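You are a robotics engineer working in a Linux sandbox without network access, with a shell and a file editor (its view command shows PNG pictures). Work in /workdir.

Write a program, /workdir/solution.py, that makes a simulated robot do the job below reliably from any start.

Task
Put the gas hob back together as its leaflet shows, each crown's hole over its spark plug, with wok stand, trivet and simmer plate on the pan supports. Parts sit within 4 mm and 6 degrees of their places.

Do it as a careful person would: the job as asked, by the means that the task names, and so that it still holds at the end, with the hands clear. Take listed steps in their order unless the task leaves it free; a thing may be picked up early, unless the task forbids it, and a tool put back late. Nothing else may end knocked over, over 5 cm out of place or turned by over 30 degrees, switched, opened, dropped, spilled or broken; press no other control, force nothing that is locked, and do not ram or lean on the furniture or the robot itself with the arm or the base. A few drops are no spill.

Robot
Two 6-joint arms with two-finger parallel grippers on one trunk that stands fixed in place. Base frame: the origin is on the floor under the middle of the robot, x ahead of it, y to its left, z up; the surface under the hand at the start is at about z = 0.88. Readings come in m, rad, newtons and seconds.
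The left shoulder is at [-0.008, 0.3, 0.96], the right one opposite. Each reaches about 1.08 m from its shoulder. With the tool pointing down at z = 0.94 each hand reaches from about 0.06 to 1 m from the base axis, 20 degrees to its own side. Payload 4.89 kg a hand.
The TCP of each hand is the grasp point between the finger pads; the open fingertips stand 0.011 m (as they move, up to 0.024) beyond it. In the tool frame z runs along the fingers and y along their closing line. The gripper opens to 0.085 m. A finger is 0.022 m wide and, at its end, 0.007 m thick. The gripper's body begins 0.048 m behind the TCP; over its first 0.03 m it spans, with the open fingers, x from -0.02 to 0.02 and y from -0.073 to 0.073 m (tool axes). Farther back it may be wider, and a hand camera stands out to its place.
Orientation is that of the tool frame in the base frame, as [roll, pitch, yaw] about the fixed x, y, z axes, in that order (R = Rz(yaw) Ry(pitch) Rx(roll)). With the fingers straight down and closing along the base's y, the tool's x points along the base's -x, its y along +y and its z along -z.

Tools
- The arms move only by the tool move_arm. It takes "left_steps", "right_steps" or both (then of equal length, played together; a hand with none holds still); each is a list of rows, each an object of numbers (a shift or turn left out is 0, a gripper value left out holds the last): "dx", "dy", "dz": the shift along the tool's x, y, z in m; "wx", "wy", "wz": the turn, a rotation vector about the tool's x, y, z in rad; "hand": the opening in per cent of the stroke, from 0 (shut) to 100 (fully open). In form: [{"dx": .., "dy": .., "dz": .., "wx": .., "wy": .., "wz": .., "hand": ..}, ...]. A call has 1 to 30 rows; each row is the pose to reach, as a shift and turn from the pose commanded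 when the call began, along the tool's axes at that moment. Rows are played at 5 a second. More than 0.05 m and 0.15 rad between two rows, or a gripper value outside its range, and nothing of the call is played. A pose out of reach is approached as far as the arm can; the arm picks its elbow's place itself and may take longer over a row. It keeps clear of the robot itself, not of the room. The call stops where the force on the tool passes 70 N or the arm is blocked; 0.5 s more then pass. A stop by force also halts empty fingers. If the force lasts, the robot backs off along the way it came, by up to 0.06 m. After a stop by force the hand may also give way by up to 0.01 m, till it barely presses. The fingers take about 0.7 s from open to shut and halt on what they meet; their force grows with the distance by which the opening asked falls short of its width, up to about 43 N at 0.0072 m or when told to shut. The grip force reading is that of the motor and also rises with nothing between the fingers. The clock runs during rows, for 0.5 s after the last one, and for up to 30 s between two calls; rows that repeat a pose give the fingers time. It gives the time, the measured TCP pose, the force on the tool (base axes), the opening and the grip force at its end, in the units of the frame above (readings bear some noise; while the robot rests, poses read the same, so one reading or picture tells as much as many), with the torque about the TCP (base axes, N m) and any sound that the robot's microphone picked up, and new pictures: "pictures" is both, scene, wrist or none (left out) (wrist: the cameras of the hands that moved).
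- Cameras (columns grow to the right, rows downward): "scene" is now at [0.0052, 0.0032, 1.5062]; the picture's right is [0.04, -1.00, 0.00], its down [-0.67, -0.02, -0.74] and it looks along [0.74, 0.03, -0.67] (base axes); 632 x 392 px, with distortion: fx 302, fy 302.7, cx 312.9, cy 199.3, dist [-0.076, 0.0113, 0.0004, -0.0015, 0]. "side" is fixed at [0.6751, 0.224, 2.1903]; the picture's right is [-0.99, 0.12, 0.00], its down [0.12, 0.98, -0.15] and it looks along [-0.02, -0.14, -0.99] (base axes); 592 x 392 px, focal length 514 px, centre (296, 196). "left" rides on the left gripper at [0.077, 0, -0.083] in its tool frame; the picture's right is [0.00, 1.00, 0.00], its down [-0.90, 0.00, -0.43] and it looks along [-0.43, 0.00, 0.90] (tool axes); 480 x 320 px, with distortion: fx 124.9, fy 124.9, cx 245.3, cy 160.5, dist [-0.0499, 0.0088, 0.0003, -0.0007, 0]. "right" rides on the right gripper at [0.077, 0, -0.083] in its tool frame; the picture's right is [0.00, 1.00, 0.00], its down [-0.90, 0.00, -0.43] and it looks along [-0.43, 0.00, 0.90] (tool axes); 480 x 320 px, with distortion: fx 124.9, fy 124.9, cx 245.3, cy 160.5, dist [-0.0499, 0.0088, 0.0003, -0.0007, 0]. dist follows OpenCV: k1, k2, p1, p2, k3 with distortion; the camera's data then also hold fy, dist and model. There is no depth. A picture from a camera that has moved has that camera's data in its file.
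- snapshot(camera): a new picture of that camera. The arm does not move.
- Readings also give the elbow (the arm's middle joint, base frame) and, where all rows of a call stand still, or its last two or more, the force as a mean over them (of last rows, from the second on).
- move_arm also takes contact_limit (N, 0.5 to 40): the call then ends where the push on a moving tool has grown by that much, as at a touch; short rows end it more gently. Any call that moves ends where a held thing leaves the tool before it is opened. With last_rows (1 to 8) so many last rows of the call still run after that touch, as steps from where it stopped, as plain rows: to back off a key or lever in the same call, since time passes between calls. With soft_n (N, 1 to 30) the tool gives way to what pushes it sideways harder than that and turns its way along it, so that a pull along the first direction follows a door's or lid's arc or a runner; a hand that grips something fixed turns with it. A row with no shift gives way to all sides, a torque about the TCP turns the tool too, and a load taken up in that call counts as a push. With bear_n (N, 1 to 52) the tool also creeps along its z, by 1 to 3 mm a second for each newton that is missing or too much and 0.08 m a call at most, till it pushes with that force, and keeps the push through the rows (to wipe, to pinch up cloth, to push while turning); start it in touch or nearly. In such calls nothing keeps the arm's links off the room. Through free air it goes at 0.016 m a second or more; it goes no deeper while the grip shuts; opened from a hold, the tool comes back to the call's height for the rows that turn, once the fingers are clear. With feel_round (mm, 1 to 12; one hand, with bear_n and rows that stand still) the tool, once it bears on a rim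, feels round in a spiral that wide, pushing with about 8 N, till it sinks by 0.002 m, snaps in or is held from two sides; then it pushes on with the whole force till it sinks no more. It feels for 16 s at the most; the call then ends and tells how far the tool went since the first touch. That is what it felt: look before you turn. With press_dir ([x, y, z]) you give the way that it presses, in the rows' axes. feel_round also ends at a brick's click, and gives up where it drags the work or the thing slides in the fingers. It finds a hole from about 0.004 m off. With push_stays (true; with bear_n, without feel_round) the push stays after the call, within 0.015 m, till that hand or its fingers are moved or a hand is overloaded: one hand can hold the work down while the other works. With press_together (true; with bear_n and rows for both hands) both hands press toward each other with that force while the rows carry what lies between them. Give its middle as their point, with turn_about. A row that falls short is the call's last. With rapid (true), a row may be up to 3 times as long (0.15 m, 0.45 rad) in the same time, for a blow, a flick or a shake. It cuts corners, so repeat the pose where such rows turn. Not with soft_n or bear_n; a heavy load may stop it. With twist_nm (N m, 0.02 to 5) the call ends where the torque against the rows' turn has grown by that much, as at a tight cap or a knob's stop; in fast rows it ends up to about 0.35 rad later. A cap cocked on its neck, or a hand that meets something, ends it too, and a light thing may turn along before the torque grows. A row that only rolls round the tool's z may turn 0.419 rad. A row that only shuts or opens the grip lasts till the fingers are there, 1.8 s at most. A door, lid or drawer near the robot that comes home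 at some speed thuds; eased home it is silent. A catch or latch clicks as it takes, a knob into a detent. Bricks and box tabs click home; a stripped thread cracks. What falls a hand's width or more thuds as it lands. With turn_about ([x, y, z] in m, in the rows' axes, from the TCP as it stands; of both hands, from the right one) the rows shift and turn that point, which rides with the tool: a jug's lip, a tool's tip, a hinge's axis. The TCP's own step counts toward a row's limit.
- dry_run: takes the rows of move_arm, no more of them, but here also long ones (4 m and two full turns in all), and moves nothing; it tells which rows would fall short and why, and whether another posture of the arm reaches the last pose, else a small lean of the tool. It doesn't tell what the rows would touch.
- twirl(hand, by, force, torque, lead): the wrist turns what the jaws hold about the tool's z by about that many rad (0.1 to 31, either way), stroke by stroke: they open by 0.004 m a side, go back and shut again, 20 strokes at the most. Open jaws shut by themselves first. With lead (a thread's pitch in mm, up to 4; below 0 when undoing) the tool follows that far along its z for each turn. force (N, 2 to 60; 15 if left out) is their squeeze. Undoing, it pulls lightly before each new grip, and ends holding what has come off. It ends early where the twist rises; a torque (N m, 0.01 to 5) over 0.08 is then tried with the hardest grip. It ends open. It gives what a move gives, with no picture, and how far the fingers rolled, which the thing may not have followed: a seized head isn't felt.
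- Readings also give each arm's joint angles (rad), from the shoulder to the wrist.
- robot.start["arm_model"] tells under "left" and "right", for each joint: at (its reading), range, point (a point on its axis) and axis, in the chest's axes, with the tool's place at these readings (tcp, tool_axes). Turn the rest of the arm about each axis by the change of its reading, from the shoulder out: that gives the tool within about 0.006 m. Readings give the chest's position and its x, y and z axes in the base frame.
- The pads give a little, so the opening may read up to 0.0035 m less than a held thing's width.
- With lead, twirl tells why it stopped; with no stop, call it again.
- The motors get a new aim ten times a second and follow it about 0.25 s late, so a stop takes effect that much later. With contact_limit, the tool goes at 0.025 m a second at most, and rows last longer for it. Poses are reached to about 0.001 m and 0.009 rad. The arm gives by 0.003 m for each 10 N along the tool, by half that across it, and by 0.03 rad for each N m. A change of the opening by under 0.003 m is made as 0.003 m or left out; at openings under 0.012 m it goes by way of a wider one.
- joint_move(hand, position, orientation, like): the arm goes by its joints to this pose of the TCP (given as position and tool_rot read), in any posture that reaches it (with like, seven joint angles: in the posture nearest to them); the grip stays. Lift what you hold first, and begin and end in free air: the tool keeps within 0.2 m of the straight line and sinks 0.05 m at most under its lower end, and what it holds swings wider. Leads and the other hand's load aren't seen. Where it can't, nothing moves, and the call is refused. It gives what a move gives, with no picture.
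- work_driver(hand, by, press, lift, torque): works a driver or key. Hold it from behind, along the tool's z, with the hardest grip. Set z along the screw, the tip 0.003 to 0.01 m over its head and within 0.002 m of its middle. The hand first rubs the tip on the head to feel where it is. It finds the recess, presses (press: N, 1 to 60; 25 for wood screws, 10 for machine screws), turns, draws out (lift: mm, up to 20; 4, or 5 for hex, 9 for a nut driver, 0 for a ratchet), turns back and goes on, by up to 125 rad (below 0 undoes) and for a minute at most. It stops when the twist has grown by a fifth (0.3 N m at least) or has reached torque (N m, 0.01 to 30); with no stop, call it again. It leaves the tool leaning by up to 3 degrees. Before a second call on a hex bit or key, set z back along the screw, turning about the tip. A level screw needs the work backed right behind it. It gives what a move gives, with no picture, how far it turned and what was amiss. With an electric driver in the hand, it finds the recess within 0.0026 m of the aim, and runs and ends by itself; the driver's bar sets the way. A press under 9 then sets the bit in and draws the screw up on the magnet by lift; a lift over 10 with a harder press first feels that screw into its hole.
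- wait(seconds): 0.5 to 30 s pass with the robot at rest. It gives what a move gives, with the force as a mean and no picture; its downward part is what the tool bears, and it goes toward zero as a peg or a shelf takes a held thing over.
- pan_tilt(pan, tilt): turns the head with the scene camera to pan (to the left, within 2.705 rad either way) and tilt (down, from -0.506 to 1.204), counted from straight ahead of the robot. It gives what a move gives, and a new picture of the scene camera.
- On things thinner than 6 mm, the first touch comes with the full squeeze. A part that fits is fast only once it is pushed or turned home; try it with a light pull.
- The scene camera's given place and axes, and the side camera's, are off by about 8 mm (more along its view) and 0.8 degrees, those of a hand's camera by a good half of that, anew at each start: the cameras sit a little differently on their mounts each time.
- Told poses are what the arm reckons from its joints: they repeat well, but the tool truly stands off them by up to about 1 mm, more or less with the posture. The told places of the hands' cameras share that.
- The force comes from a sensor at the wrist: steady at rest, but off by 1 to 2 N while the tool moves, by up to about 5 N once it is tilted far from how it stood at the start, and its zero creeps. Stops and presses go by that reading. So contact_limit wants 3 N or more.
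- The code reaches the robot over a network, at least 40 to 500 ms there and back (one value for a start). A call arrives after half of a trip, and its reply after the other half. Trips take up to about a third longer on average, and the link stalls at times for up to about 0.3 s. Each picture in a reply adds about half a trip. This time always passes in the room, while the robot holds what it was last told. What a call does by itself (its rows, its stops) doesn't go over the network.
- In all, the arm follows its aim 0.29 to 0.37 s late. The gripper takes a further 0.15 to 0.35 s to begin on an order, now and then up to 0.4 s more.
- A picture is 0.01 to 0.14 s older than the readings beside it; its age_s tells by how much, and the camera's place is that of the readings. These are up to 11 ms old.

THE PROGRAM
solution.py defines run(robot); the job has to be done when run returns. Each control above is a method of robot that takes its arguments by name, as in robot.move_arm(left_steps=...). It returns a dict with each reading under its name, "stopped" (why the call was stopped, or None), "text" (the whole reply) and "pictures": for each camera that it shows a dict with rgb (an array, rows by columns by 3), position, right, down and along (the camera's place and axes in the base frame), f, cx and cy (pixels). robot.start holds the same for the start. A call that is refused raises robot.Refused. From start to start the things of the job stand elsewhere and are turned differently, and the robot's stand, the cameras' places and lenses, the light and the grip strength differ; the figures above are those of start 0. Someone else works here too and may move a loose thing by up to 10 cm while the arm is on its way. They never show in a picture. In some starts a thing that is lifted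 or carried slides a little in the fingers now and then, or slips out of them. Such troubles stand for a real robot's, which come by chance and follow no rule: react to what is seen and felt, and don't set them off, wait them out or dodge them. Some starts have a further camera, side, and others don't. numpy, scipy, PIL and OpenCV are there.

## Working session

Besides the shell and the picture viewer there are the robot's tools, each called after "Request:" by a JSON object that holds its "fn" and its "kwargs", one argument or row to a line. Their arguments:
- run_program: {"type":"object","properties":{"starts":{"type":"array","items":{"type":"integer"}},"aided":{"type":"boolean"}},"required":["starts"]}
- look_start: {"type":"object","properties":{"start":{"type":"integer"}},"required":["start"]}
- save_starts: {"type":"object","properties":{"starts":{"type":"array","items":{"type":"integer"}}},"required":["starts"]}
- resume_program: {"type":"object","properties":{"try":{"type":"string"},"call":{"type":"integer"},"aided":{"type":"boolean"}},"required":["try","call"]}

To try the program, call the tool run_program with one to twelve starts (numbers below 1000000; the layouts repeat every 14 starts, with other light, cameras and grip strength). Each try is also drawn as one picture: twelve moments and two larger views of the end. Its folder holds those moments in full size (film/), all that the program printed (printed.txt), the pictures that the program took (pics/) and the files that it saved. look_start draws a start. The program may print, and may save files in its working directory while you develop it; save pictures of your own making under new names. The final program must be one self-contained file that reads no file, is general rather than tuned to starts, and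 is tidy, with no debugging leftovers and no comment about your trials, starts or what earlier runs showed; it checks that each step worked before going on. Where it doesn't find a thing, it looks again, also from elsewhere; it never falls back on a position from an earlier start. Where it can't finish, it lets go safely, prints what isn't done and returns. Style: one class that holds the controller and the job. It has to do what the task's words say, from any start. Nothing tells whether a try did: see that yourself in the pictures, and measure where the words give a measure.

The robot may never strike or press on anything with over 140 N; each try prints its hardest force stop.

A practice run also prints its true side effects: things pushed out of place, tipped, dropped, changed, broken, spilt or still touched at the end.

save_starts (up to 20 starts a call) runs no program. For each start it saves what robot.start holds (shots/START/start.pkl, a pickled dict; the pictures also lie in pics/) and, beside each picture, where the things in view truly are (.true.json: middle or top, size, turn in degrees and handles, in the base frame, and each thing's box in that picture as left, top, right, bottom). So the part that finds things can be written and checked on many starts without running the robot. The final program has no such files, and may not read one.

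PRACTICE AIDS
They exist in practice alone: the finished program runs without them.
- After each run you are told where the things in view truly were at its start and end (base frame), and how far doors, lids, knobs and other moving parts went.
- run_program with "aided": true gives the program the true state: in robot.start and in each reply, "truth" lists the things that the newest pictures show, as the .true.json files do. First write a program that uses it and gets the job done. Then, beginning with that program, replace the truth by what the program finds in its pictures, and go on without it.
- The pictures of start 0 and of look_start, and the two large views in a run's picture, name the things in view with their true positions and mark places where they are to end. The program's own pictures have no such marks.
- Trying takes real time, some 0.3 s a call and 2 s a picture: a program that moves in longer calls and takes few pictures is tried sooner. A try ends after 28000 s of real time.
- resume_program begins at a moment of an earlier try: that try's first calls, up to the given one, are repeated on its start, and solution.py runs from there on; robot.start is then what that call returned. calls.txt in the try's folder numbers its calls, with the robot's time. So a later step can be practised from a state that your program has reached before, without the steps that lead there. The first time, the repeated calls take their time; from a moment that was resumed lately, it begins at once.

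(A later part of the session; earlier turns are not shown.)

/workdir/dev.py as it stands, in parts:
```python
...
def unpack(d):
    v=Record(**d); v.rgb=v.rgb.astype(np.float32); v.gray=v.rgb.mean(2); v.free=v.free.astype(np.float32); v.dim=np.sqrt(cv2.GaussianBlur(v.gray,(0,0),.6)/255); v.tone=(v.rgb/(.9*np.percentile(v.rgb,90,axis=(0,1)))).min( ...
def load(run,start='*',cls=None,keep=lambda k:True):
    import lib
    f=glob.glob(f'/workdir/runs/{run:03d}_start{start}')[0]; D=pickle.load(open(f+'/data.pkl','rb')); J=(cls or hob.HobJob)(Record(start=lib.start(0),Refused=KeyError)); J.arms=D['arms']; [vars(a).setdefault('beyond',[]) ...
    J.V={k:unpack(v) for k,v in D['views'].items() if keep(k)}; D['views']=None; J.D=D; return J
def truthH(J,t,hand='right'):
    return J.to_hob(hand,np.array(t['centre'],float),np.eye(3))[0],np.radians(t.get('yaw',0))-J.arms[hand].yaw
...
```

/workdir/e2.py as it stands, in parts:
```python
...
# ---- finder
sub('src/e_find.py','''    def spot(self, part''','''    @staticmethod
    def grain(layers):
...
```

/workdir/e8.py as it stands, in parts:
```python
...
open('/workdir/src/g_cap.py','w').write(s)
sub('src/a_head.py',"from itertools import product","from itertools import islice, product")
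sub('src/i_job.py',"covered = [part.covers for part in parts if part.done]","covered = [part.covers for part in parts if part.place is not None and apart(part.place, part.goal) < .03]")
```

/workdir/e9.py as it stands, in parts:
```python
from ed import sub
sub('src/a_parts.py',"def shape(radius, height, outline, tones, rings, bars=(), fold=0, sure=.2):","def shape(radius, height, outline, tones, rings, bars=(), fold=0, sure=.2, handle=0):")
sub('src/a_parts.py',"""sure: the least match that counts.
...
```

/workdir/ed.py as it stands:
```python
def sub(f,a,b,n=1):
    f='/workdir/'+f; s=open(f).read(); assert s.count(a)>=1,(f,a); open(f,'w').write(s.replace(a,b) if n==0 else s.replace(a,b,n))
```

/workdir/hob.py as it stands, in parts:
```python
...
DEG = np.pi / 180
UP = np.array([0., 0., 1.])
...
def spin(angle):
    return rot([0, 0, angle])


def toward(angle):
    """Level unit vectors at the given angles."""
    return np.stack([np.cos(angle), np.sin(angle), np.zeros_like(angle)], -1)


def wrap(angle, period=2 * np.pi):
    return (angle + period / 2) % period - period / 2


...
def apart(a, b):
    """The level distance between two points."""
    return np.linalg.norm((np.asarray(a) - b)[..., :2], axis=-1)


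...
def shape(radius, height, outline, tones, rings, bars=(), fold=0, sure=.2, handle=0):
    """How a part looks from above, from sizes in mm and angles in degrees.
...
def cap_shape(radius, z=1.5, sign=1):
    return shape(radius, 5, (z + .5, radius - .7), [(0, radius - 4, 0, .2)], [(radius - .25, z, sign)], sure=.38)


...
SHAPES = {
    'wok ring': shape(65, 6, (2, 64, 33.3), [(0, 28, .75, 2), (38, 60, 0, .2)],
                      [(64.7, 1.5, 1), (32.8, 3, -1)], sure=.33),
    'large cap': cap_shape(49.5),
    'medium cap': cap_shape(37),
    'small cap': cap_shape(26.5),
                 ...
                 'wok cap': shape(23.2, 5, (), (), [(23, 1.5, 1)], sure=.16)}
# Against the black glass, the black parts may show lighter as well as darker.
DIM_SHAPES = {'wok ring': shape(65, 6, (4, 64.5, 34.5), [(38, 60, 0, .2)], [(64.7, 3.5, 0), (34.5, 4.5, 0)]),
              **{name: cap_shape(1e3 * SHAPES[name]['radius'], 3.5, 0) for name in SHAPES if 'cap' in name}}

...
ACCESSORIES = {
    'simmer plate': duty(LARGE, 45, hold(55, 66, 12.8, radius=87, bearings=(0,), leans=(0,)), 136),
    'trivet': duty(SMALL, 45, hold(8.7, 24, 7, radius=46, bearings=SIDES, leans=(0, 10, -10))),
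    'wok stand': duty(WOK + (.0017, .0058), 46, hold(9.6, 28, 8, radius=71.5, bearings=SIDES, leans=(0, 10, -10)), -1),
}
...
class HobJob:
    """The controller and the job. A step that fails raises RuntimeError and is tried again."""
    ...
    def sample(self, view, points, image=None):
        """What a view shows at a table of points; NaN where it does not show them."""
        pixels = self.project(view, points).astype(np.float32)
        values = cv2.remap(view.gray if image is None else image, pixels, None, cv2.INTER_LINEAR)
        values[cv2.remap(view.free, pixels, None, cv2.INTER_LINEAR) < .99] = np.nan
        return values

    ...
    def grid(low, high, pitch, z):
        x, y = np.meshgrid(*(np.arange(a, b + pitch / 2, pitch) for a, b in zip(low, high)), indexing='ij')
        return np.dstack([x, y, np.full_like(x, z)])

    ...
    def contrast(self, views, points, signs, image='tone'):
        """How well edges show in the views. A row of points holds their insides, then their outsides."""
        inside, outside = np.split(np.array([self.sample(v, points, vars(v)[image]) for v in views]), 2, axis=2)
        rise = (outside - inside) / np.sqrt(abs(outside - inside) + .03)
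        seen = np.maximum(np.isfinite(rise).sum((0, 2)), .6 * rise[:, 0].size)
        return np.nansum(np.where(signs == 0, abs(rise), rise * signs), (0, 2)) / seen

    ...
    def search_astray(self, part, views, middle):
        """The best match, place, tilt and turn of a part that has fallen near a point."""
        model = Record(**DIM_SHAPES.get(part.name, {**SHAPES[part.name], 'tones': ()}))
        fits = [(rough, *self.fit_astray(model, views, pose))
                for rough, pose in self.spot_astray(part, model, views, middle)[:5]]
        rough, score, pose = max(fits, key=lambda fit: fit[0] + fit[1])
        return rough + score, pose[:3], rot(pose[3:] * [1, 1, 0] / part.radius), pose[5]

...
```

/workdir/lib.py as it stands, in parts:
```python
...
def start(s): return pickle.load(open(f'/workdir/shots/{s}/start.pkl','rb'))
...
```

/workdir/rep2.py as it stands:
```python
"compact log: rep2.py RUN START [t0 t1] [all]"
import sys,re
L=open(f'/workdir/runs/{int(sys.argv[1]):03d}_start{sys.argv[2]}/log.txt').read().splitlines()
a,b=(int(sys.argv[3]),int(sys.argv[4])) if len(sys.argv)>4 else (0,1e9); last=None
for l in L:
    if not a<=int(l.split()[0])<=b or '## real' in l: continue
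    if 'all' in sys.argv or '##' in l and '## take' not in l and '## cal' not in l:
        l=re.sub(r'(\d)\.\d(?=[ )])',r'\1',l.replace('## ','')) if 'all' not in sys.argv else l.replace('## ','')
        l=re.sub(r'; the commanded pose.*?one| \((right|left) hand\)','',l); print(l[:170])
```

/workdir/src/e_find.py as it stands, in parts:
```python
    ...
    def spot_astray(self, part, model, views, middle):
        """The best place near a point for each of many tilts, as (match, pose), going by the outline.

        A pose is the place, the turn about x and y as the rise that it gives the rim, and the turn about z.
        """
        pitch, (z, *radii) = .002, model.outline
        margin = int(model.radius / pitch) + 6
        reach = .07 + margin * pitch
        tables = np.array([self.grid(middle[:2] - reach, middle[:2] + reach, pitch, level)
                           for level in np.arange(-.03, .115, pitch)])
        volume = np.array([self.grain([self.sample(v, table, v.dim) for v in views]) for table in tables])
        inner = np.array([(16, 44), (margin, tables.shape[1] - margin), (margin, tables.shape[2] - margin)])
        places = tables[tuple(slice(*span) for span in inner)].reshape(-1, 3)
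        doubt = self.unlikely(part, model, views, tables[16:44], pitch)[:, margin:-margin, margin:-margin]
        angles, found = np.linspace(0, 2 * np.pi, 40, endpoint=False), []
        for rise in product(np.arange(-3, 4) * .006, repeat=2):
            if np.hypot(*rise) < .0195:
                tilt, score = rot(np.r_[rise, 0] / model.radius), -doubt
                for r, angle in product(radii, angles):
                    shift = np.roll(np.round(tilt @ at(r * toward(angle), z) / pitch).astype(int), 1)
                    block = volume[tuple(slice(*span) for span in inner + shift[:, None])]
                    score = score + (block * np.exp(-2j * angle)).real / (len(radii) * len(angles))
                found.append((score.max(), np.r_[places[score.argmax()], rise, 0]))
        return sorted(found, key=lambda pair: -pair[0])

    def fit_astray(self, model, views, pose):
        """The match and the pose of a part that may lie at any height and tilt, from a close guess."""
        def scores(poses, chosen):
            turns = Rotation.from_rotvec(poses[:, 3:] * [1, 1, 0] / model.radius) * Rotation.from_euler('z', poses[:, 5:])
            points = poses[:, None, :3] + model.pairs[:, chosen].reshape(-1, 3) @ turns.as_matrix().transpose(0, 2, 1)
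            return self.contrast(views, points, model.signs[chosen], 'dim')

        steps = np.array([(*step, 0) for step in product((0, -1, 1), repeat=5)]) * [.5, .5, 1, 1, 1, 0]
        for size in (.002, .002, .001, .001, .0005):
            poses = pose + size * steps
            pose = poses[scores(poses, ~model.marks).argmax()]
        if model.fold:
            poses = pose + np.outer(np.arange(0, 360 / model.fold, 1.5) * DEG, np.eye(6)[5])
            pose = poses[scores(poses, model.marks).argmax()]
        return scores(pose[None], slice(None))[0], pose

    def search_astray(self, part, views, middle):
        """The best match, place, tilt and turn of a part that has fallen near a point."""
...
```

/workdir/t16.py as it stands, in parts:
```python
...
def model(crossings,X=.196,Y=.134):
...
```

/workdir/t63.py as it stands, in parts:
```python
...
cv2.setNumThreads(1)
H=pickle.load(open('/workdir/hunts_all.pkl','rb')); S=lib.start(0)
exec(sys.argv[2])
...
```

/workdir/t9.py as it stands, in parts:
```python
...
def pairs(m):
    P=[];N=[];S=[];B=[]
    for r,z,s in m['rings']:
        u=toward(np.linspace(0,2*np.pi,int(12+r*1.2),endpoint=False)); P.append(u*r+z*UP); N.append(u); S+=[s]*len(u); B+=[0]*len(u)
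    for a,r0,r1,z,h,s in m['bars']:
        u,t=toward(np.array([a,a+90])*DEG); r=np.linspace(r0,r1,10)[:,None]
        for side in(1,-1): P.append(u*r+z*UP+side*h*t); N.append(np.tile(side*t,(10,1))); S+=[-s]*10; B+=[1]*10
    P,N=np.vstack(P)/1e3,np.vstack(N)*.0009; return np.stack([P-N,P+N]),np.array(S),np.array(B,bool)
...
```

```bash
cd /workdir && sed -i "s#'/workdir/hunts_all.pkl'#os.environ.get('HF','/workdir/hunts_all.pkl')#" t63.py && cat > t79.py <<'E'
from dev import *
import lib,sys,time,warnings; warnings.simplefilter('ignore')
from multiprocessing import Pool
cv2.setNumThreads(1)
H=pickle.load(open('/workdir/hunts_acc.pkl','rb')); S=lib.start(0)
def one(i):
    h=H[i]; J=hob.HobJob(Record(start=S,Refused=KeyError)); J.arms=h['arms']; V=[unpack(v) for v in h['views']]; P=J.parts[h['name']]
    for k,(p,d) in h['state'].items(): J.parts[k].place,J.parts[k].done=p,d
    J.heights=h['heights']
    for x,d in zip(J.supports,h['sup']): x.done=d; x.place=x.goal if d or P.name in ACCESSORIES else None
    c,y=truthH(J,h['truth'],V[0].hand)
    if 'simmer' in P.name: c=c-.0125*toward(y-134*DEG)
    sc,pl,tilt,an=J.search_astray(P,V,h['middle']); mid=pl+tilt@UP*P.height/2
    pts=pl+P.pairs[:,P.marks].reshape(-1,3)@(tilt@spin(an)).T
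    m=J.contrast(V,pts[None],P.signs[P.marks],'dim')[0]
    tone=np.nanmedian([J.sample(v,(pl+(J.grid((-.035,-.035),(.035,.035),.005,.011))@tilt.T),v.tone) for v in V])
    return f"{i} {h['id']} {P.name} {'in ' if abs(c-h['middle'])[:2].max()<.068 else 'OUT'} s{sc:.2f} m{m:.2f} tone{tone:.2f} e{apart(mid,c)*1e3:.0f} dz{(mid-c)[2]*1e3:.0f} da{wrap(an-(y-134*DEG*('simmer' in P.name)),2*np.pi/P.fold)/DEG:.0f} t{h['truth']['tilt']} {(c*1e3).round().astype(int)}"
if __name__=='__main__':
    with Pool(2) as p: print('\n'.join(p.map(one,[i for i,h in enumerate(H) if any(a in h['name'] for a in sys.argv[1:])],1)))
E
time python t79.py simmer
```

```text
2 42/74 simmer plate OUT s0.72 m0.30 tone0.83 e3 dz-4 da-3 t11 [30 46 35]
5 42/75 simmer plate in  s0.64 m0.29 tone0.88 e2 dz-4 da-1 t11 [33 22 37]
9 43/101 simmer plate in  s0.61 m0.33 tone0.79 e2 dz-2 da1 t5 [ 25 147  60]
10 43/103 simmer plate in  s0.63 m0.26 tone0.84 e1 dz-2 da-2 t4 [ 124 -165   58]
16 43/103 simmer plate in  s0.50 m0.28 tone0.77 e2 dz-2 da0 t3 [ 30 345  13]
17 43/103 simmer plate in  s0.70 m0.30 tone1.10 e1 dz1 da-0 t16 [  65 -112   43]
18 43/103 simmer plate in  s0.68 m0.32 tone0.74 e0 dz-1 da-1 t5 [ 127 -165   59]
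19 43/103 simmer plate in  s0.46 m0.32 tone0.79 e1 dz-3 da-2 t0 [-33 384  10]
20 43/103 simmer plate in  s0.77 m0.26 tone1.06 e1 dz1 da-2 t17 [ 85 -93  43]
22 43/103 simmer plate in  s0.53 m0.25 tone0.56 e2 dz-6 da0 t21 [57 74 43]
23 43/109 simmer plate in  s0.70 m0.26 tone1.21 e2 dz1 da2 t10 [ 72 -91  37]
24 43/109 simmer plate in  s0.71 m0.24 tone1.23 e2 dz1 da-1 t10 [ 66 -91  37]
25 43/109 simmer plate in  s0.67 m0.25 tone1.14 e0 dz1 da0 t6 [ 61 -89  33]
26 43/109 simmer plate in  s0.71 m0.24 tone0.95 e2 dz1 da-1 t6 [ 46 -84  33]
27 43/109 simmer plate in  s0.68 m0.23 tone1.15 e0 dz0 da-1 t6 [ 46 -84  33]
28 43/109 simmer plate in  s0.75 m0.24 tone0.85 e2 dz0 da-1 t1 [ 34 -76  27]
29 43/109 simmer plate in  s0.71 m0.26 tone1.04 e1 dz-0 da-1 t1 [ 34 -76  27]
30 44/117 simmer plate in  s0.79 m0.33 tone0.73 e2 dz-0 da-1 t1 [ 124 -161   54]
31 46/128 simmer plate in  s0.88 m0.30 tone0.69 e1 dz-1 da-0 t1 [ 124 -163   53]
33 46/139 simmer plate in  s0.42 m0.26 tone0.97 e5 dz-4 da-6 t25 [ 98 282  38]
34 46/139 simmer plate in  s0.62 m0.25 tone0.85 e1 dz-2 da-1 t1 [ 136 -157   60]
36 48/140 simmer plate in  s0.71 m0.35 tone0.88 e0 dz-2 da-1 t1 [ 124 -162   54]
37 48/144 simmer plate in  s0.73 m0.34 tone0.83 e0 dz-2 da-0 t1 [ 124 -162   54]
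38 48/145 simmer plate in  s0.35 m0.31 tone0.87 e0 dz-4 da-0 t4 [-158  371   15]
41 49/143 simmer plate in  s0.76 m0.30 tone0.85 e1 dz-1 da-1 t1 [ 125 -162   53]
47 49/147 simmer plate OUT s0.59 m0.08 tone1.01 e148 dz7 da-113 t0 [-348  494    9]
48 49/147 simmer plate OUT s0.54 m0.09 tone0.89 e145 dz6 da-119 t0 [-336  478    9]
49 49/147 simmer plate OUT s0.55 m0.09 tone0.99 e144 dz7 da-118 t0 [-336  463    9]
50 49/147 simmer plate OUT s0.45 m0.08 tone0.83 e146 dz11 da-175 t0 [-334  462    9]
52 49/147 simmer plate in  s0.42 m0.19 tone0.04 e99 dz-17 da3 t15 [ 22 197  79]
53 49/147 simmer plate OUT s0.48 m0.17 tone0.02 e107 dz-17 da-5 t14 [ 22 201  78]
54 49/147 simmer plate OUT s0.50 m0.16 tone0.02 e108 dz-16 da-4 t14 [  6 208  78]
55 49/147 simmer plate in  s0.33 m0.21 tone0.78 e4 dz-14 da0 t14 [  6 208  78]
56 49/147 simmer plate in  s0.32 m0.20 tone0.55 e1 dz-11 da-76 t14 [  6 208  78]
57 49/147 simmer plate OUT s0.32 m0.13 tone0.02 e116 dz-20 da-96 t14 [  6 208  78]
58 49/147 simmer plate OUT s0.24 m0.16 tone0.05 e107 dz-57 da-54 t14 [  6 208  78]
59 49/147 simmer plate OUT s0.45 m0.18 tone0.03 e107 dz-17 da-2 t14 [ -5 207  79]
60 49/147 simmer plate in  s0.32 m0.17 tone0.57 e2 dz-15 da4 t14 [ -5 207  79]
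61 49/147 simmer plate OUT s0.25 m0.18 tone0.02 e102 dz-15 da-7 t14 [ -5 207  79]
62 49/147 simmer plate OUT s0.39 m0.14 tone0.03 e108 dz-28 da-92 t14 [ -5 207  79]
63 49/147 simmer plate OUT s0.35 m0.18 tone0.09 e104 dz-17 da-16 t14 [ -5 207  79]
real	0m54.857s
user	1m45.004s
sys	0m1.453s
```

```bash
cd /workdir && python - <<'E'
from ed import sub
sub('src/e_find.py','''                           for level in np.arange(-.03, .115, pitch)])
''','''                           for level in np.arange(-.03, max(part.goal[2] + .05, .065) + .05, pitch)])
''')
sub('src/e_find.py','''        inner = np.array([(16, 44), (margin, tables.shape[1] - margin), (margin, tables.shape[2] - margin)])
''','''        inner = np.array([(16, len(tables) - 29), (margin, tables.shape[1] - margin), (margin, tables.shape[2] - margin)])
''')
sub('src/e_find.py','''views, tables[16:44], pitch)''','''views, tables[16:-29], pitch)''')
sub('src/e_find.py','''        if model.fold:
            poses = pose + np.outer(np.arange(0, 360 / model.fold, 1.5) * DEG, np.eye(6)[5])
            pose = poses[scores(poses, model.marks).argmax()]
        return scores(pose[None], slice(None))[0], pose
''','''        if model.fold:
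            poses = pose + np.outer(np.arange(0, 360 / model.fold, 1.5) * DEG, np.eye(6)[5])
            pose = poses[scores(poses, model.marks).argmax()]
        no_handle = model.handle and max(.18 - scores(pose[None], model.marks)[0], 0)
        return scores(pose[None], slice(None))[0] - 4 * no_handle, pose
''')
sub('src/a_head.py','''              **{name: cap_shape(''','''              'simmer plate': {**SHAPES['simmer plate'], 'tones': [(0, 55, .3, 2)]},
              **{name: cap_shape(''')
sub('src/a_head.py','''# Against the black glass, the black parts may show lighter as well as darker.''','''# How parts look that lie anywhere: against the black glass, black ones may show lighter as well as darker.''')
E
python build.py; time python t79.py simmer | tail -20;  python t79.py stand trivet
```

```text
36 48/140 simmer plate in  s0.71 m0.35 tone0.88 e0 dz-2 da-1 t1 [ 124 -162   54]
37 48/144 simmer plate in  s0.73 m0.34 tone0.83 e0 dz-2 da-0 t1 [ 124 -162   54]
38 48/145 simmer plate in  s0.35 m0.31 tone0.87 e0 dz-4 da-0 t4 [-158  371   15]
41 49/143 simmer plate in  s0.76 m0.30 tone0.85 e1 dz-1 da-1 t1 [ 125 -162   53]
47 49/147 simmer plate OUT s0.19 m0.08 tone1.01 e148 dz7 da-113 t0 [-348  494    9]
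48 49/147 simmer plate OUT s0.18 m0.09 tone0.89 e145 dz6 da-119 t0 [-336  478    9]
49 49/147 simmer plate OUT s0.18 m0.09 tone0.99 e144 dz7 da-118 t0 [-336  463    9]
50 49/147 simmer plate OUT s0.08 m0.09 tone0.83 e144 dz10 da-119 t0 [-334  462    9]
52 49/147 simmer plate in  s0.56 m0.23 tone0.51 e1 dz-3 da-2 t15 [ 22 197  79]
53 49/147 simmer plate OUT s0.45 m0.17 tone0.02 e107 dz-17 da-5 t14 [ 22 201  78]
54 49/147 simmer plate OUT s0.40 m0.16 tone0.02 e108 dz-16 da-4 t14 [  6 208  78]
55 49/147 simmer plate in  s0.56 m0.23 tone0.79 e1 dz-4 da0 t14 [  6 208  78]
56 49/147 simmer plate in  s0.48 m0.20 tone0.55 e1 dz-3 da-3 t14 [  6 208  78]
57 49/147 simmer plate OUT s0.19 m0.14 tone0.02 e118 dz-5 da-100 t14 [  6 208  78]
58 49/147 simmer plate OUT s0.16 m0.15 tone0.09 e112 dz16 da-96 t14 [  6 208  78]
59 49/147 simmer plate OUT s0.43 m0.18 tone0.03 e107 dz-17 da-2 t14 [ -5 207  79]
60 49/147 simmer plate in  s0.58 m0.30 tone0.57 e2 dz-4 da-1 t14 [ -5 207  79]
61 49/147 simmer plate OUT s0.31 m0.19 tone0.02 e109 dz7 da38 t14 [ -5 207  79]
62 49/147 simmer plate OUT s0.30 m0.16 tone0.02 e107 dz-14 da-91 t14 [ -5 207  79]
63 49/147 simmer plate OUT s0.42 m0.21 tone0.07 e107 dz-14 da110 t14 [ -5 207  79]
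0 42/74 wok stand in  s0.41 m0.13 tone0.84 e1 dz-0 da0 t4 [-177  408   32]
1 42/74 trivet in  s0.85 m0.38 tone0.03 e1 dz2 da-1 t3 [-187  -60   28]
3 42/75 wok stand in  s0.74 m0.24 tone0.01 e2 dz0 da1 t10 [-162  208   39]
4 42/75 trivet in  s0.92 m0.36 tone0.01 e0 dz3 da-1 t6 [-130 -107   22]
6 42/82 wok stand in  s0.39 m0.14 tone0.98 e1 dz1 da1 t8 [-166  441   31]
7 42/82 trivet in  s0.81 m0.34 tone0.08 e1 dz1 da1 t13 [-215   16   18]
8 42/82 trivet in  s0.85 m0.39 tone0.02 e1 dz2 da1 t13 [-215   16   18]
11 43/103 wok stand OUT s0.24 m0.12 tone0.04 e50 dz30 da-28 t16 [-157  158   47]
12 43/103 wok stand OUT s0.24 m0.13 tone0.14 e52 dz32 da30 t16 [-157  158   47]
13 43/103 wok stand OUT s0.23 m0.05 tone0.77 e213 dz-23 da-12 t16 [-157  158   47]
14 43/103 wok stand OUT s0.15 m0.08 tone0.29 e168 dz-24 da36 t16 [-157  158   47]
15 43/103 wok stand in  s0.66 m0.22 tone0.02 e1 dz-0 da2 t16 [-157  158   47]
21 43/103 trivet in  s1.13 m0.41 tone0.03 e0 dz2 da-0 t1 [ -62 -163   53]
32 46/137 wok stand in  s0.83 m0.28 tone0.05 e1 dz0 da-0 t0 [-76 169  66]
35 46/139 wok stand in  s0.44 m0.09 tone0.95 e1 dz-0 da0 t0 [-344  630   21]
39 48/149 wok stand in  s0.83 m0.29 tone0.04 e0 dz-1 da0 t0 [-73 169  66]
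40 49/143 trivet in  s1.16 m0.38 tone0.02 e0 dz2 da-0 t1 [ -77 -162   52]
42 49/147 wok stand OUT s0.28 m0.05 tone0.74 e468 dz53 da37 t0 [-306  637   20]
43 49/147 wok stand OUT s0.15 m0.05 tone0.73 e497 dz52 da35 t0 [-306  637   20]
44 49/147 wok stand OUT s0.16 m0.04 tone1.05 e468 dz14 da2 t0 [-306  637   20]
45 49/147 wok stand OUT s0.13 m0.07 tone1.09 e295 dz36 da-1 t0 [-306  637   20]
46 49/147 wok stand OUT s0.14 m0.05 tone0.53 e393 dz6 da32 t0 [-306  637   20]
51 49/147 wok stand OUT s0.26 m0.04 tone0.76 e459 dz13 da26 t0 [-300  604   20]
64 49/155 wok stand in  s0.88 m0.35 tone0.05 e0 dz0 da0 t2 [-74 167  71]Traceback (most recent call last):
  File "<stdin>", line 19, in <module>
  File "/workdir/ed.py", line 2, in sub
    f='/workdir/'+f; s=open(f).read(); assert s.count(a)>=1,(f,a); open(f,'w').write(s.replace(a,b) if n==0 else s.replace(a,b,n))
                                              ^^^^^^^^^^^^^
AssertionError: ('/workdir/src/a_head.py', '              **{name: cap_shape(')

real	1m4.759s
user	2m2.843s
sys	0m2.230s
```

```bash
cd /workdir && python rep2.py 49 147 1436 1482 all | cut -c1-170; python rep2.py 49 155 0 1800 | grep -n -i 'support\|pinch\|leaning'; 
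```

```text
1436 l look_at/travel/rise (-62.7 241.0 138.1) dz1.0 w27.5 F(1 -0 0) (-73.5 170.0 67.0) y-91 t0 
1438 l inspect/look_at/travel (-147.2 189.2 164.4) dz-0.7 w85.2 F(1 -0 0) (-73.5 170.0 67.0) y-91 t0 
1438 check wok stand 0.39 (0.0 0.3) 90.07 | (-73.5 170.0 67.0) y-91 t0
1438 CARRY simmer plate (-334.5 461.8 0.0) | (-325.5 470.0 10.0) y175 t0
1448 l use/park/travel (-384.0 859.5 419.5) dz0.2 w85.2 F(1 -0 0) (-325.5 470.0 10.0) y175 t0 
1455 r measure/look_at/travel (-355.2 536.2 78.0) dz-0.0 w85.2 F(-0 -1 0) (-325.5 470.0 10.0) y175 t0 
1459 r approach/travel (-267.2 519.7 72.3) dz0.0 w66.0 F(-0 -1 0) (-325.5 470.0 10.0) y175 t0 
1460 r approach/travel (-268.4 518.4 50.5) dz0.5 w66.0 F(-0 -1 0) (-325.5 470.0 10.0) y175 t0 
1460 take right cost 21.76 lean 0.00 seen (-334.5 462.8 0.0) 40.50 to (123.6 -162.0 45.0) 95.50 | (-325.5 470.0 10.0) y175 t0
1461 r take (-268.3 519.9 35.0) dz0.0 w66.0 F(0 -1 0) (-325.5 470.0 10.0) y175 t0 
1462 r descend/<genexpr>/touch (-268.2 519.8 32.3) dz-0.5 w66.0 F(0 -1 0) (-325.5 470.0 10.0) y175 t0 
1464 r take/grip (-267.9 519.3 32.8) dz0.0 w55.3 F(-0 -1 0) (-325.5 470.0 10.0) y175 t0 
1466 r take (-267.9 519.9 44.5) dz-0.3 w55.3 F(-0 -1 -2) (-325.5 470.0 22.0) y175 t1 
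1469 r put/travel/rise (-267.5 519.3 75.8) dz-0.0 w55.3 F(0 -1 -2) (-325.5 470.0 54.0) y175 t1 
1475 r put/travel (-99.6 202.8 136.5) dz0.2 w55.3 F(-0 -1 -2) (-94.5 278.0 114.0) y41 t0 
1478 r put/travel (-41.8 94.1 141.4) dz43.6 w37.6 F(0 -0 0) (13.5 188.0 79.0) y4 t15 stopped in row 9: the held thing left the tool
1478 TROUBLE the simmer plate is not in the fingers | (13.5 188.0 79.0) y4 t15
1479 r recover (-41.7 94.0 141.5) dz0.1 w44.9 F(0 -1 -0) (13.5 188.0 79.0) y4 t15 
1481 r recover/slip_off (-41.7 94.0 141.5) dz0.1 w44.9 F(0 -1 0) (13.5 188.0 79.0) y4 t15 
1481 CARRY simmer plate (-4.0 191.3 5.0) | (13.5 188.0 79.0) y4 t15
53:930 CARRY left pan support  | (300 110 197) y-89 t104
54:940 leaning 0.61 (338 111 389) 14.85 | (300 110 197) y-89 t104
55:972 pinch (35 115 0) (-0 0 -0) | (35 115 32) y-91 t1
56:987 pinch (35 115 0) (0 0 -0) | (36 116 32) y-91 t1
57:998 CARRY right pan support  | (300 -172 198) y-89 t104
58:1008 leaning 0.74 (332 -171 392) 13.52 | (300 -172 198) y-89 t104
59:1041 pinch (38 -166 0) (0 0 0) | (38 -168 29) y-90 t1
60:1055 pinch (38 -167 0) (-0 -0 0) | (38 -167 29) y-90 t1
61:1078 pinch (24 -162 0) (-0 -0 -0) | (24 -162 27) y-90 t1
62:1092 pinch (24 -162 0) (-0 0 -0) | (24 -162 27) y-90 t1
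63:1095 CARRY left pan support (24 126 0) | (25 127 29) y-91 t0
64:1104 pinch (24 127 0) (0 0 -0) | (25 127 29) y-91 t0
65:1119 pinch (24 127 0) (-0 0 -0) | (25 127 29) y-91 t0
66:1139 pinch (24 120 0) (0 -0 0) | (25 120 34) y-91 t2
67:1154 pinch (24 120 0) (-0 0 0) | (25 121 34) y-91 t2
75:1350 CARRY left pan support (24 120 0) | (25 121 34) y-91 t2
76:1362 pinch (24 120 0) (0 -0 0) | (25 120 34) y-91 t2
77:1377 pinch (25 120 0) (-0 -0 0) | (25 121 34) y-91 t2
```

```bash
cd /workdir && python - <<'E'
from ed import sub
sub('src/a_parts.py','''              **{name: cap_shape(''','''              'simmer plate': {**SHAPES['simmer plate'], 'tones': [(0, 55, .3, 2)]},
              **{name: cap_shape(''')
sub('src/a_parts.py','''# Against the black glass, the black parts may show lighter as well as darker.''','''# For parts that may lie anywhere: against the black glass, black ones may show lighter as well as darker.''')
E
python build.py; python t79.py simmer | tail -18 | cut -c1-90; python rep2.py 49 155 1095 1160 all | cut -c1-170; python rep2.py 49 147 960 1025 all | cut -c1-170
```

```text
38 48/145 simmer plate in  s0.35 m0.31 tone0.87 e0 dz-4 da-0 t4 [-158  371   15]
41 49/143 simmer plate in  s0.76 m0.30 tone0.85 e1 dz-1 da-1 t1 [ 125 -162   53]
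47 49/147 simmer plate OUT s0.19 m0.08 tone1.01 e148 dz7 da-113 t0 [-348  494    9]
48 49/147 simmer plate OUT s0.18 m0.09 tone0.89 e145 dz6 da-119 t0 [-336  478    9]
49 49/147 simmer plate OUT s0.18 m0.09 tone0.99 e144 dz7 da-118 t0 [-336  463    9]
50 49/147 simmer plate OUT s0.08 m0.09 tone0.83 e144 dz10 da-119 t0 [-334  462    9]
52 49/147 simmer plate in  s0.56 m0.23 tone0.51 e1 dz-3 da-2 t15 [ 22 197  79]
53 49/147 simmer plate OUT s0.18 m0.20 tone0.56 e24 dz6 da-71 t14 [ 22 201  78]
54 49/147 simmer plate OUT s0.22 m0.18 tone0.58 e16 dz3 da-73 t14 [  6 208  78]
55 49/147 simmer plate in  s0.56 m0.23 tone0.79 e1 dz-4 da0 t14 [  6 208  78]
56 49/147 simmer plate in  s0.48 m0.20 tone0.55 e1 dz-3 da-3 t14 [  6 208  78]
57 49/147 simmer plate OUT s0.12 m0.22 tone0.51 e133 dz5 da3 t14 [  6 208  78]
58 49/147 simmer plate OUT s0.11 m0.26 tone0.71 e197 dz16 da99 t14 [  6 208  78]
59 49/147 simmer plate OUT s0.28 m0.22 tone0.65 e21 dz8 da-67 t14 [ -5 207  79]
60 49/147 simmer plate in  s0.58 m0.30 tone0.57 e2 dz-4 da-1 t14 [ -5 207  79]
61 49/147 simmer plate OUT s0.14 m0.23 tone0.26 e136 dz12 da4 t14 [ -5 207  79]
62 49/147 simmer plate OUT s0.11 m0.23 tone0.38 e204 dz4 da26 t14 [ -5 207  79]
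63 49/147 simmer plate OUT s0.16 m0.18 tone0.16 e77 dz17 da-10 t14 [ -5 207  79]
1095 r align_support/rise (19.9 -162.0 100.1) dz0.1 w30.4 F(0 -1 -0) (24.5 -162.0 27.0) y-90 t1 
1095 CARRY left pan support (24.5 126.5 0.0) | (25.5 127.0 29.0) y-91 t0
1099 r align_support/pinch/travel (74.1 160.4 98.6) dz-1.5 w40.3 F(0 -0 0) (25.5 127.0 29.0) y-91 t0 
1100 r align_support/pinch/travel (73.0 160.3 85.4) dz0.8 w40.3 F(-0 -0 1) (25.5 127.0 29.0) y-91 t0 
1102 r align_support/pinch/touch (72.8 161.2 63.5) dz-0.1 w40.3 F(-0 -0 1) (25.5 127.0 29.0) y-91 t0 
1104 r align_support/pinch (72.8 161.1 63.6) dz0.1 w6.7 F(0 -1 1) (25.5 127.0 29.0) y-91 t0 
1104 pinch (24.5 127.0 0.0) (0.1 0.2 -0.2) | (25.5 127.0 29.0) y-91 t0
1106 r align_support/grip (72.8 161.1 63.6) dz0.1 w30.4 F(0 -0 1) (25.5 127.0 29.0) y-91 t0 
1108 r pinch/travel/rise (72.8 161.0 99.3) dz-0.4 w30.4 F(0 -1 -0) (25.5 127.0 29.0) y-91 t0 
1112 r align_support/pinch/travel (42.2 131.8 99.7) dz-0.0 w40.3 F(0 -0 0) (25.5 127.0 29.0) y-91 t0 
1113 r align_support/pinch/travel (41.0 131.5 84.3) dz-0.3 w40.3 F(-0 -0 1) (25.5 127.0 29.0) y-91 t0 
1116 r align_support/pinch/touch (41.7 131.8 34.2) dz0.6 w40.3 F(-0 -0 1) (25.5 127.0 29.0) y-91 t0 
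1119 r align_support/pinch (41.7 131.8 34.1) dz-0.1 w8.8 F(0 -1 1) (25.5 127.0 29.0) y-91 t0 
1119 pinch (24.7 127.0 0.0) (-0.1 0.1 -0.2) | (25.5 127.0 29.0) y-91 t0
1121 r align_support (41.9 131.5 45.1) dz-1.0 w8.8 F(0 -0 -15) (25.5 127.0 40.0) y-91 t1 
1123 r align_support (42.0 124.7 45.7) dz-0.4 w9.2 F(-0 -0 -14) (24.5 120.0 40.0) y-91 t1 
1125 r align_support/touch (42.0 125.0 39.6) dz15.5 w9.2 F(0 0 -9) (25.5 120.0 34.0) y-91 t1 TOUCH
1126 r align_support/grip (41.1 125.1 39.5) dz-0.1 w29.6 F(0 -0 0) (25.5 121.0 34.0) y-91 t2 
1128 r align_support/rise (41.3 124.9 100.3) dz0.3 w29.6 F(-0 -0 0) (25.5 121.0 34.0) y-91 t2 
1133 r align_support/pinch/travel (73.0 155.0 99.8) dz0.0 w39.7 F(-0 -0 0) (25.5 121.0 34.0) y-91 t2 
1134 r align_support/pinch/travel (72.9 154.9 84.4) dz-0.2 w39.7 F(-0 -0 1) (25.5 121.0 34.0) y-91 t2 
1136 r align_support/pinch/touch (74.1 154.2 63.6) dz-0.0 w39.7 F(0 -0 1) (25.5 121.0 34.0) y-91 t2 
1139 r align_support/pinch (73.8 154.6 64.3) dz0.7 w6.7 F(-0 -0 1) (25.5 120.0 34.0) y-91 t2 
1139 pinch (24.5 120.5 0.0) (0.5 -0.3 0.4) | (25.5 120.0 34.0) y-91 t2
1141 r align_support/grip (73.9 154.7 63.2) dz-0.4 w30.4 F(0 -0 1) (25.5 121.0 34.0) y-91 t2 
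1143 r pinch/travel/rise (73.5 154.6 100.1) dz0.3 w30.4 F(-0 -0 0) (25.5 121.0 34.0) y-91 t2 
1146 r align_support/pinch/travel (42.0 124.6 99.9) dz0.2 w40.3 F(-0 -0 0) (25.5 121.0 34.0) y-91 t2 
1147 r align_support/pinch/travel (40.7 125.7 84.4) dz-0.2 w40.3 F(0 -0 1) (25.5 121.0 34.0) y-91 t2 
1150 r align_support/pinch/touch (41.8 124.9 33.8) dz0.2 w40.3 F(0 -0 1) (25.5 121.0 34.0) y-91 t2 
1154 r align_support/pinch (41.9 124.9 33.9) dz0.1 w8.8 F(0 -0 0) (25.5 121.0 34.0) y-91 t2 
1154 pinch (24.9 120.5 0.0) (-0.1 0.1 0.3) | (25.5 121.0 34.0) y-91 t2
1156 r align_support/grip (41.9 124.9 33.9) dz0.1 w30.4 F(0 -0 0) (25.5 121.0 34.0) y-91 t2 
1157 r align_support/rise (41.7 124.7 99.6) dz-0.4 w30.4 F(-0 -0 0) (25.5 121.0 34.0) y-91 t2 
1157 CARRY trivet (-290.8 389.8 0.0) | (-290.5 388.0 8.0) y-90 t0
960 r align_support/rise (20.4 -162.4 100.1) dz0.1 w30.4 F(-0 -1 -0) (25.5 -162.0 27.0) y-90 t1 
960 CARRY left pan support (24.5 126.5 0.0) | (24.5 127.0 29.0) y-91 t0
964 r align_support/pinch/travel (73.9 160.7 98.5) dz-1.6 w40.5 F(-0 -1 1) (24.5 127.0 29.0) y-91 t0 
965 r align_support/pinch/travel (73.2 160.7 84.8) dz0.2 w40.5 F(-0 -0 0) (24.5 127.0 29.0) y-91 t0 
967 r align_support/pinch/touch (73.3 160.5 63.7) dz0.1 w40.5 F(-0 -1 0) (24.5 127.0 29.0) y-91 t0 
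970 r align_support/pinch (73.3 160.6 63.7) dz0.0 w6.8 F(0 0 1) (24.5 127.0 29.0) y-91 t0 
970 pinch (24.5 126.5 0.0) (0.1 -0.2 0.1) | (24.5 127.0 29.0) y-91 t0
972 r align_support/grip (73.3 160.6 63.7) dz0.0 w30.4 F(-0 -0 0) (24.5 127.0 29.0) y-91 t0 
974 r pinch/travel/rise (73.2 160.6 99.8) dz0.1 w30.4 F(-0 -1 0) (24.5 127.0 29.0) y-91 t0 
978 r align_support/pinch/travel (41.9 130.9 99.3) dz-0.4 w40.5 F(0 -1 -0) (24.5 127.0 29.0) y-91 t0 
979 r align_support/pinch/travel (41.8 131.2 84.6) dz-0.0 w40.5 F(-0 -1 0) (24.5 127.0 29.0) y-91 t0 
982 r align_support/pinch/touch (41.8 131.3 34.2) dz0.6 w40.5 F(-0 -0 0) (24.5 127.0 29.0) y-91 t0 
985 r align_support/pinch (41.4 131.5 34.4) dz0.2 w8.8 F(0 -1 0) (24.5 127.0 29.0) y-91 t0 
985 pinch (24.3 126.5 0.0) (0.1 0.3 -0.0) | (24.5 127.0 29.0) y-91 t0
987 r align_support (42.0 131.3 45.6) dz-0.8 w9.2 F(0 -1 -15) (25.5 127.0 40.0) y-91 t2 
989 r align_support (41.8 125.3 45.2) dz-1.2 w9.2 F(-0 -1 -14) (25.5 121.0 40.0) y-91 t1 
991 r align_support/touch (41.9 125.2 34.4) dz10.0 w8.8 F(-0 -1 -9) (25.5 121.0 29.0) y-91 t0 TOUCH
994 r align_support/grip (41.1 125.1 34.3) dz-0.1 w29.6 F(-0 -0 0) (25.5 121.0 29.0) y-91 t0 
996 r align_support/rise (40.9 125.2 100.8) dz0.8 w29.6 F(-0 -1 -0) (25.5 121.0 29.0) y-91 t0 
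1000 r align_support/pinch/travel (73.0 154.5 99.1) dz-0.7 w39.6 F(-0 -1 0) (25.5 121.0 29.0) y-91 t0 
1001 r align_support/pinch/travel (73.2 154.8 84.9) dz0.3 w39.6 F(-0 -1 0) (25.5 121.0 29.0) y-91 t0 
1003 r align_support/pinch/touch (73.3 153.8 63.4) dz-0.2 w39.6 F(0 -0 0) (25.5 121.0 29.0) y-91 t0 
1006 r align_support/pinch (73.5 154.2 63.5) dz0.1 w6.8 F(-0 -1 0) (25.5 121.0 29.0) y-91 t0 
1006 pinch (24.5 120.1 0.0) (-0.1 -0.1 -0.0) | (25.5 121.0 29.0) y-91 t0
1008 r align_support/grip (73.5 154.2 63.5) dz0.1 w30.4 F(0 -1 0) (25.5 121.0 29.0) y-91 t0 
1011 r pinch/travel/rise (73.5 154.1 99.8) dz0.1 w30.4 F(-0 -1 0) (25.5 121.0 29.0) y-91 t0 
1014 r align_support/pinch/travel (42.0 125.4 99.9) dz0.2 w40.5 F(0 -0 0) (25.5 121.0 29.0) y-91 t0 
1015 r align_support/pinch/travel (41.2 124.6 84.3) dz-0.3 w40.5 F(0 -1 0) (25.5 121.0 29.0) y-91 t0 
1018 r align_support/pinch/touch (41.2 124.6 33.8) dz0.2 w40.5 F(-0 -1 0) (25.5 121.0 29.0) y-91 t0 
1021 r align_support/pinch (41.5 124.5 33.9) dz0.1 w8.8 F(0 -1 0) (25.5 121.0 29.0) y-91 t0 
1021 pinch (24.5 120.1 0.0) (-0.0 -0.4 -0.0) | (25.5 121.0 29.0) y-91 t0
1024 r align_support/grip (41.5 124.5 33.9) dz0.1 w29.6 F(-0 -1 0) (25.5 121.0 29.0) y-91 t0 
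1025 r align_support/rise (41.1 124.3 100.1) dz0.1 w29.6 F(-0 -1 -0) (25.5 121.0 29.0) y-91 t0 
1025 CARRY trivet (-289.2 389.6 0.0) | (-292.5 388.0 8.0) y-95 t0
```

```bash
cd /workdir; ls runs/049_start155/film
```

```text
00_0s.png
01_35s.png
02_96s.png
03_146s.png
04_210s.png
05_333s.png
06_474s.png
07_738s.png
08_867s.png
09_1020s.png
10_1265s.png
11_1455s.png
```

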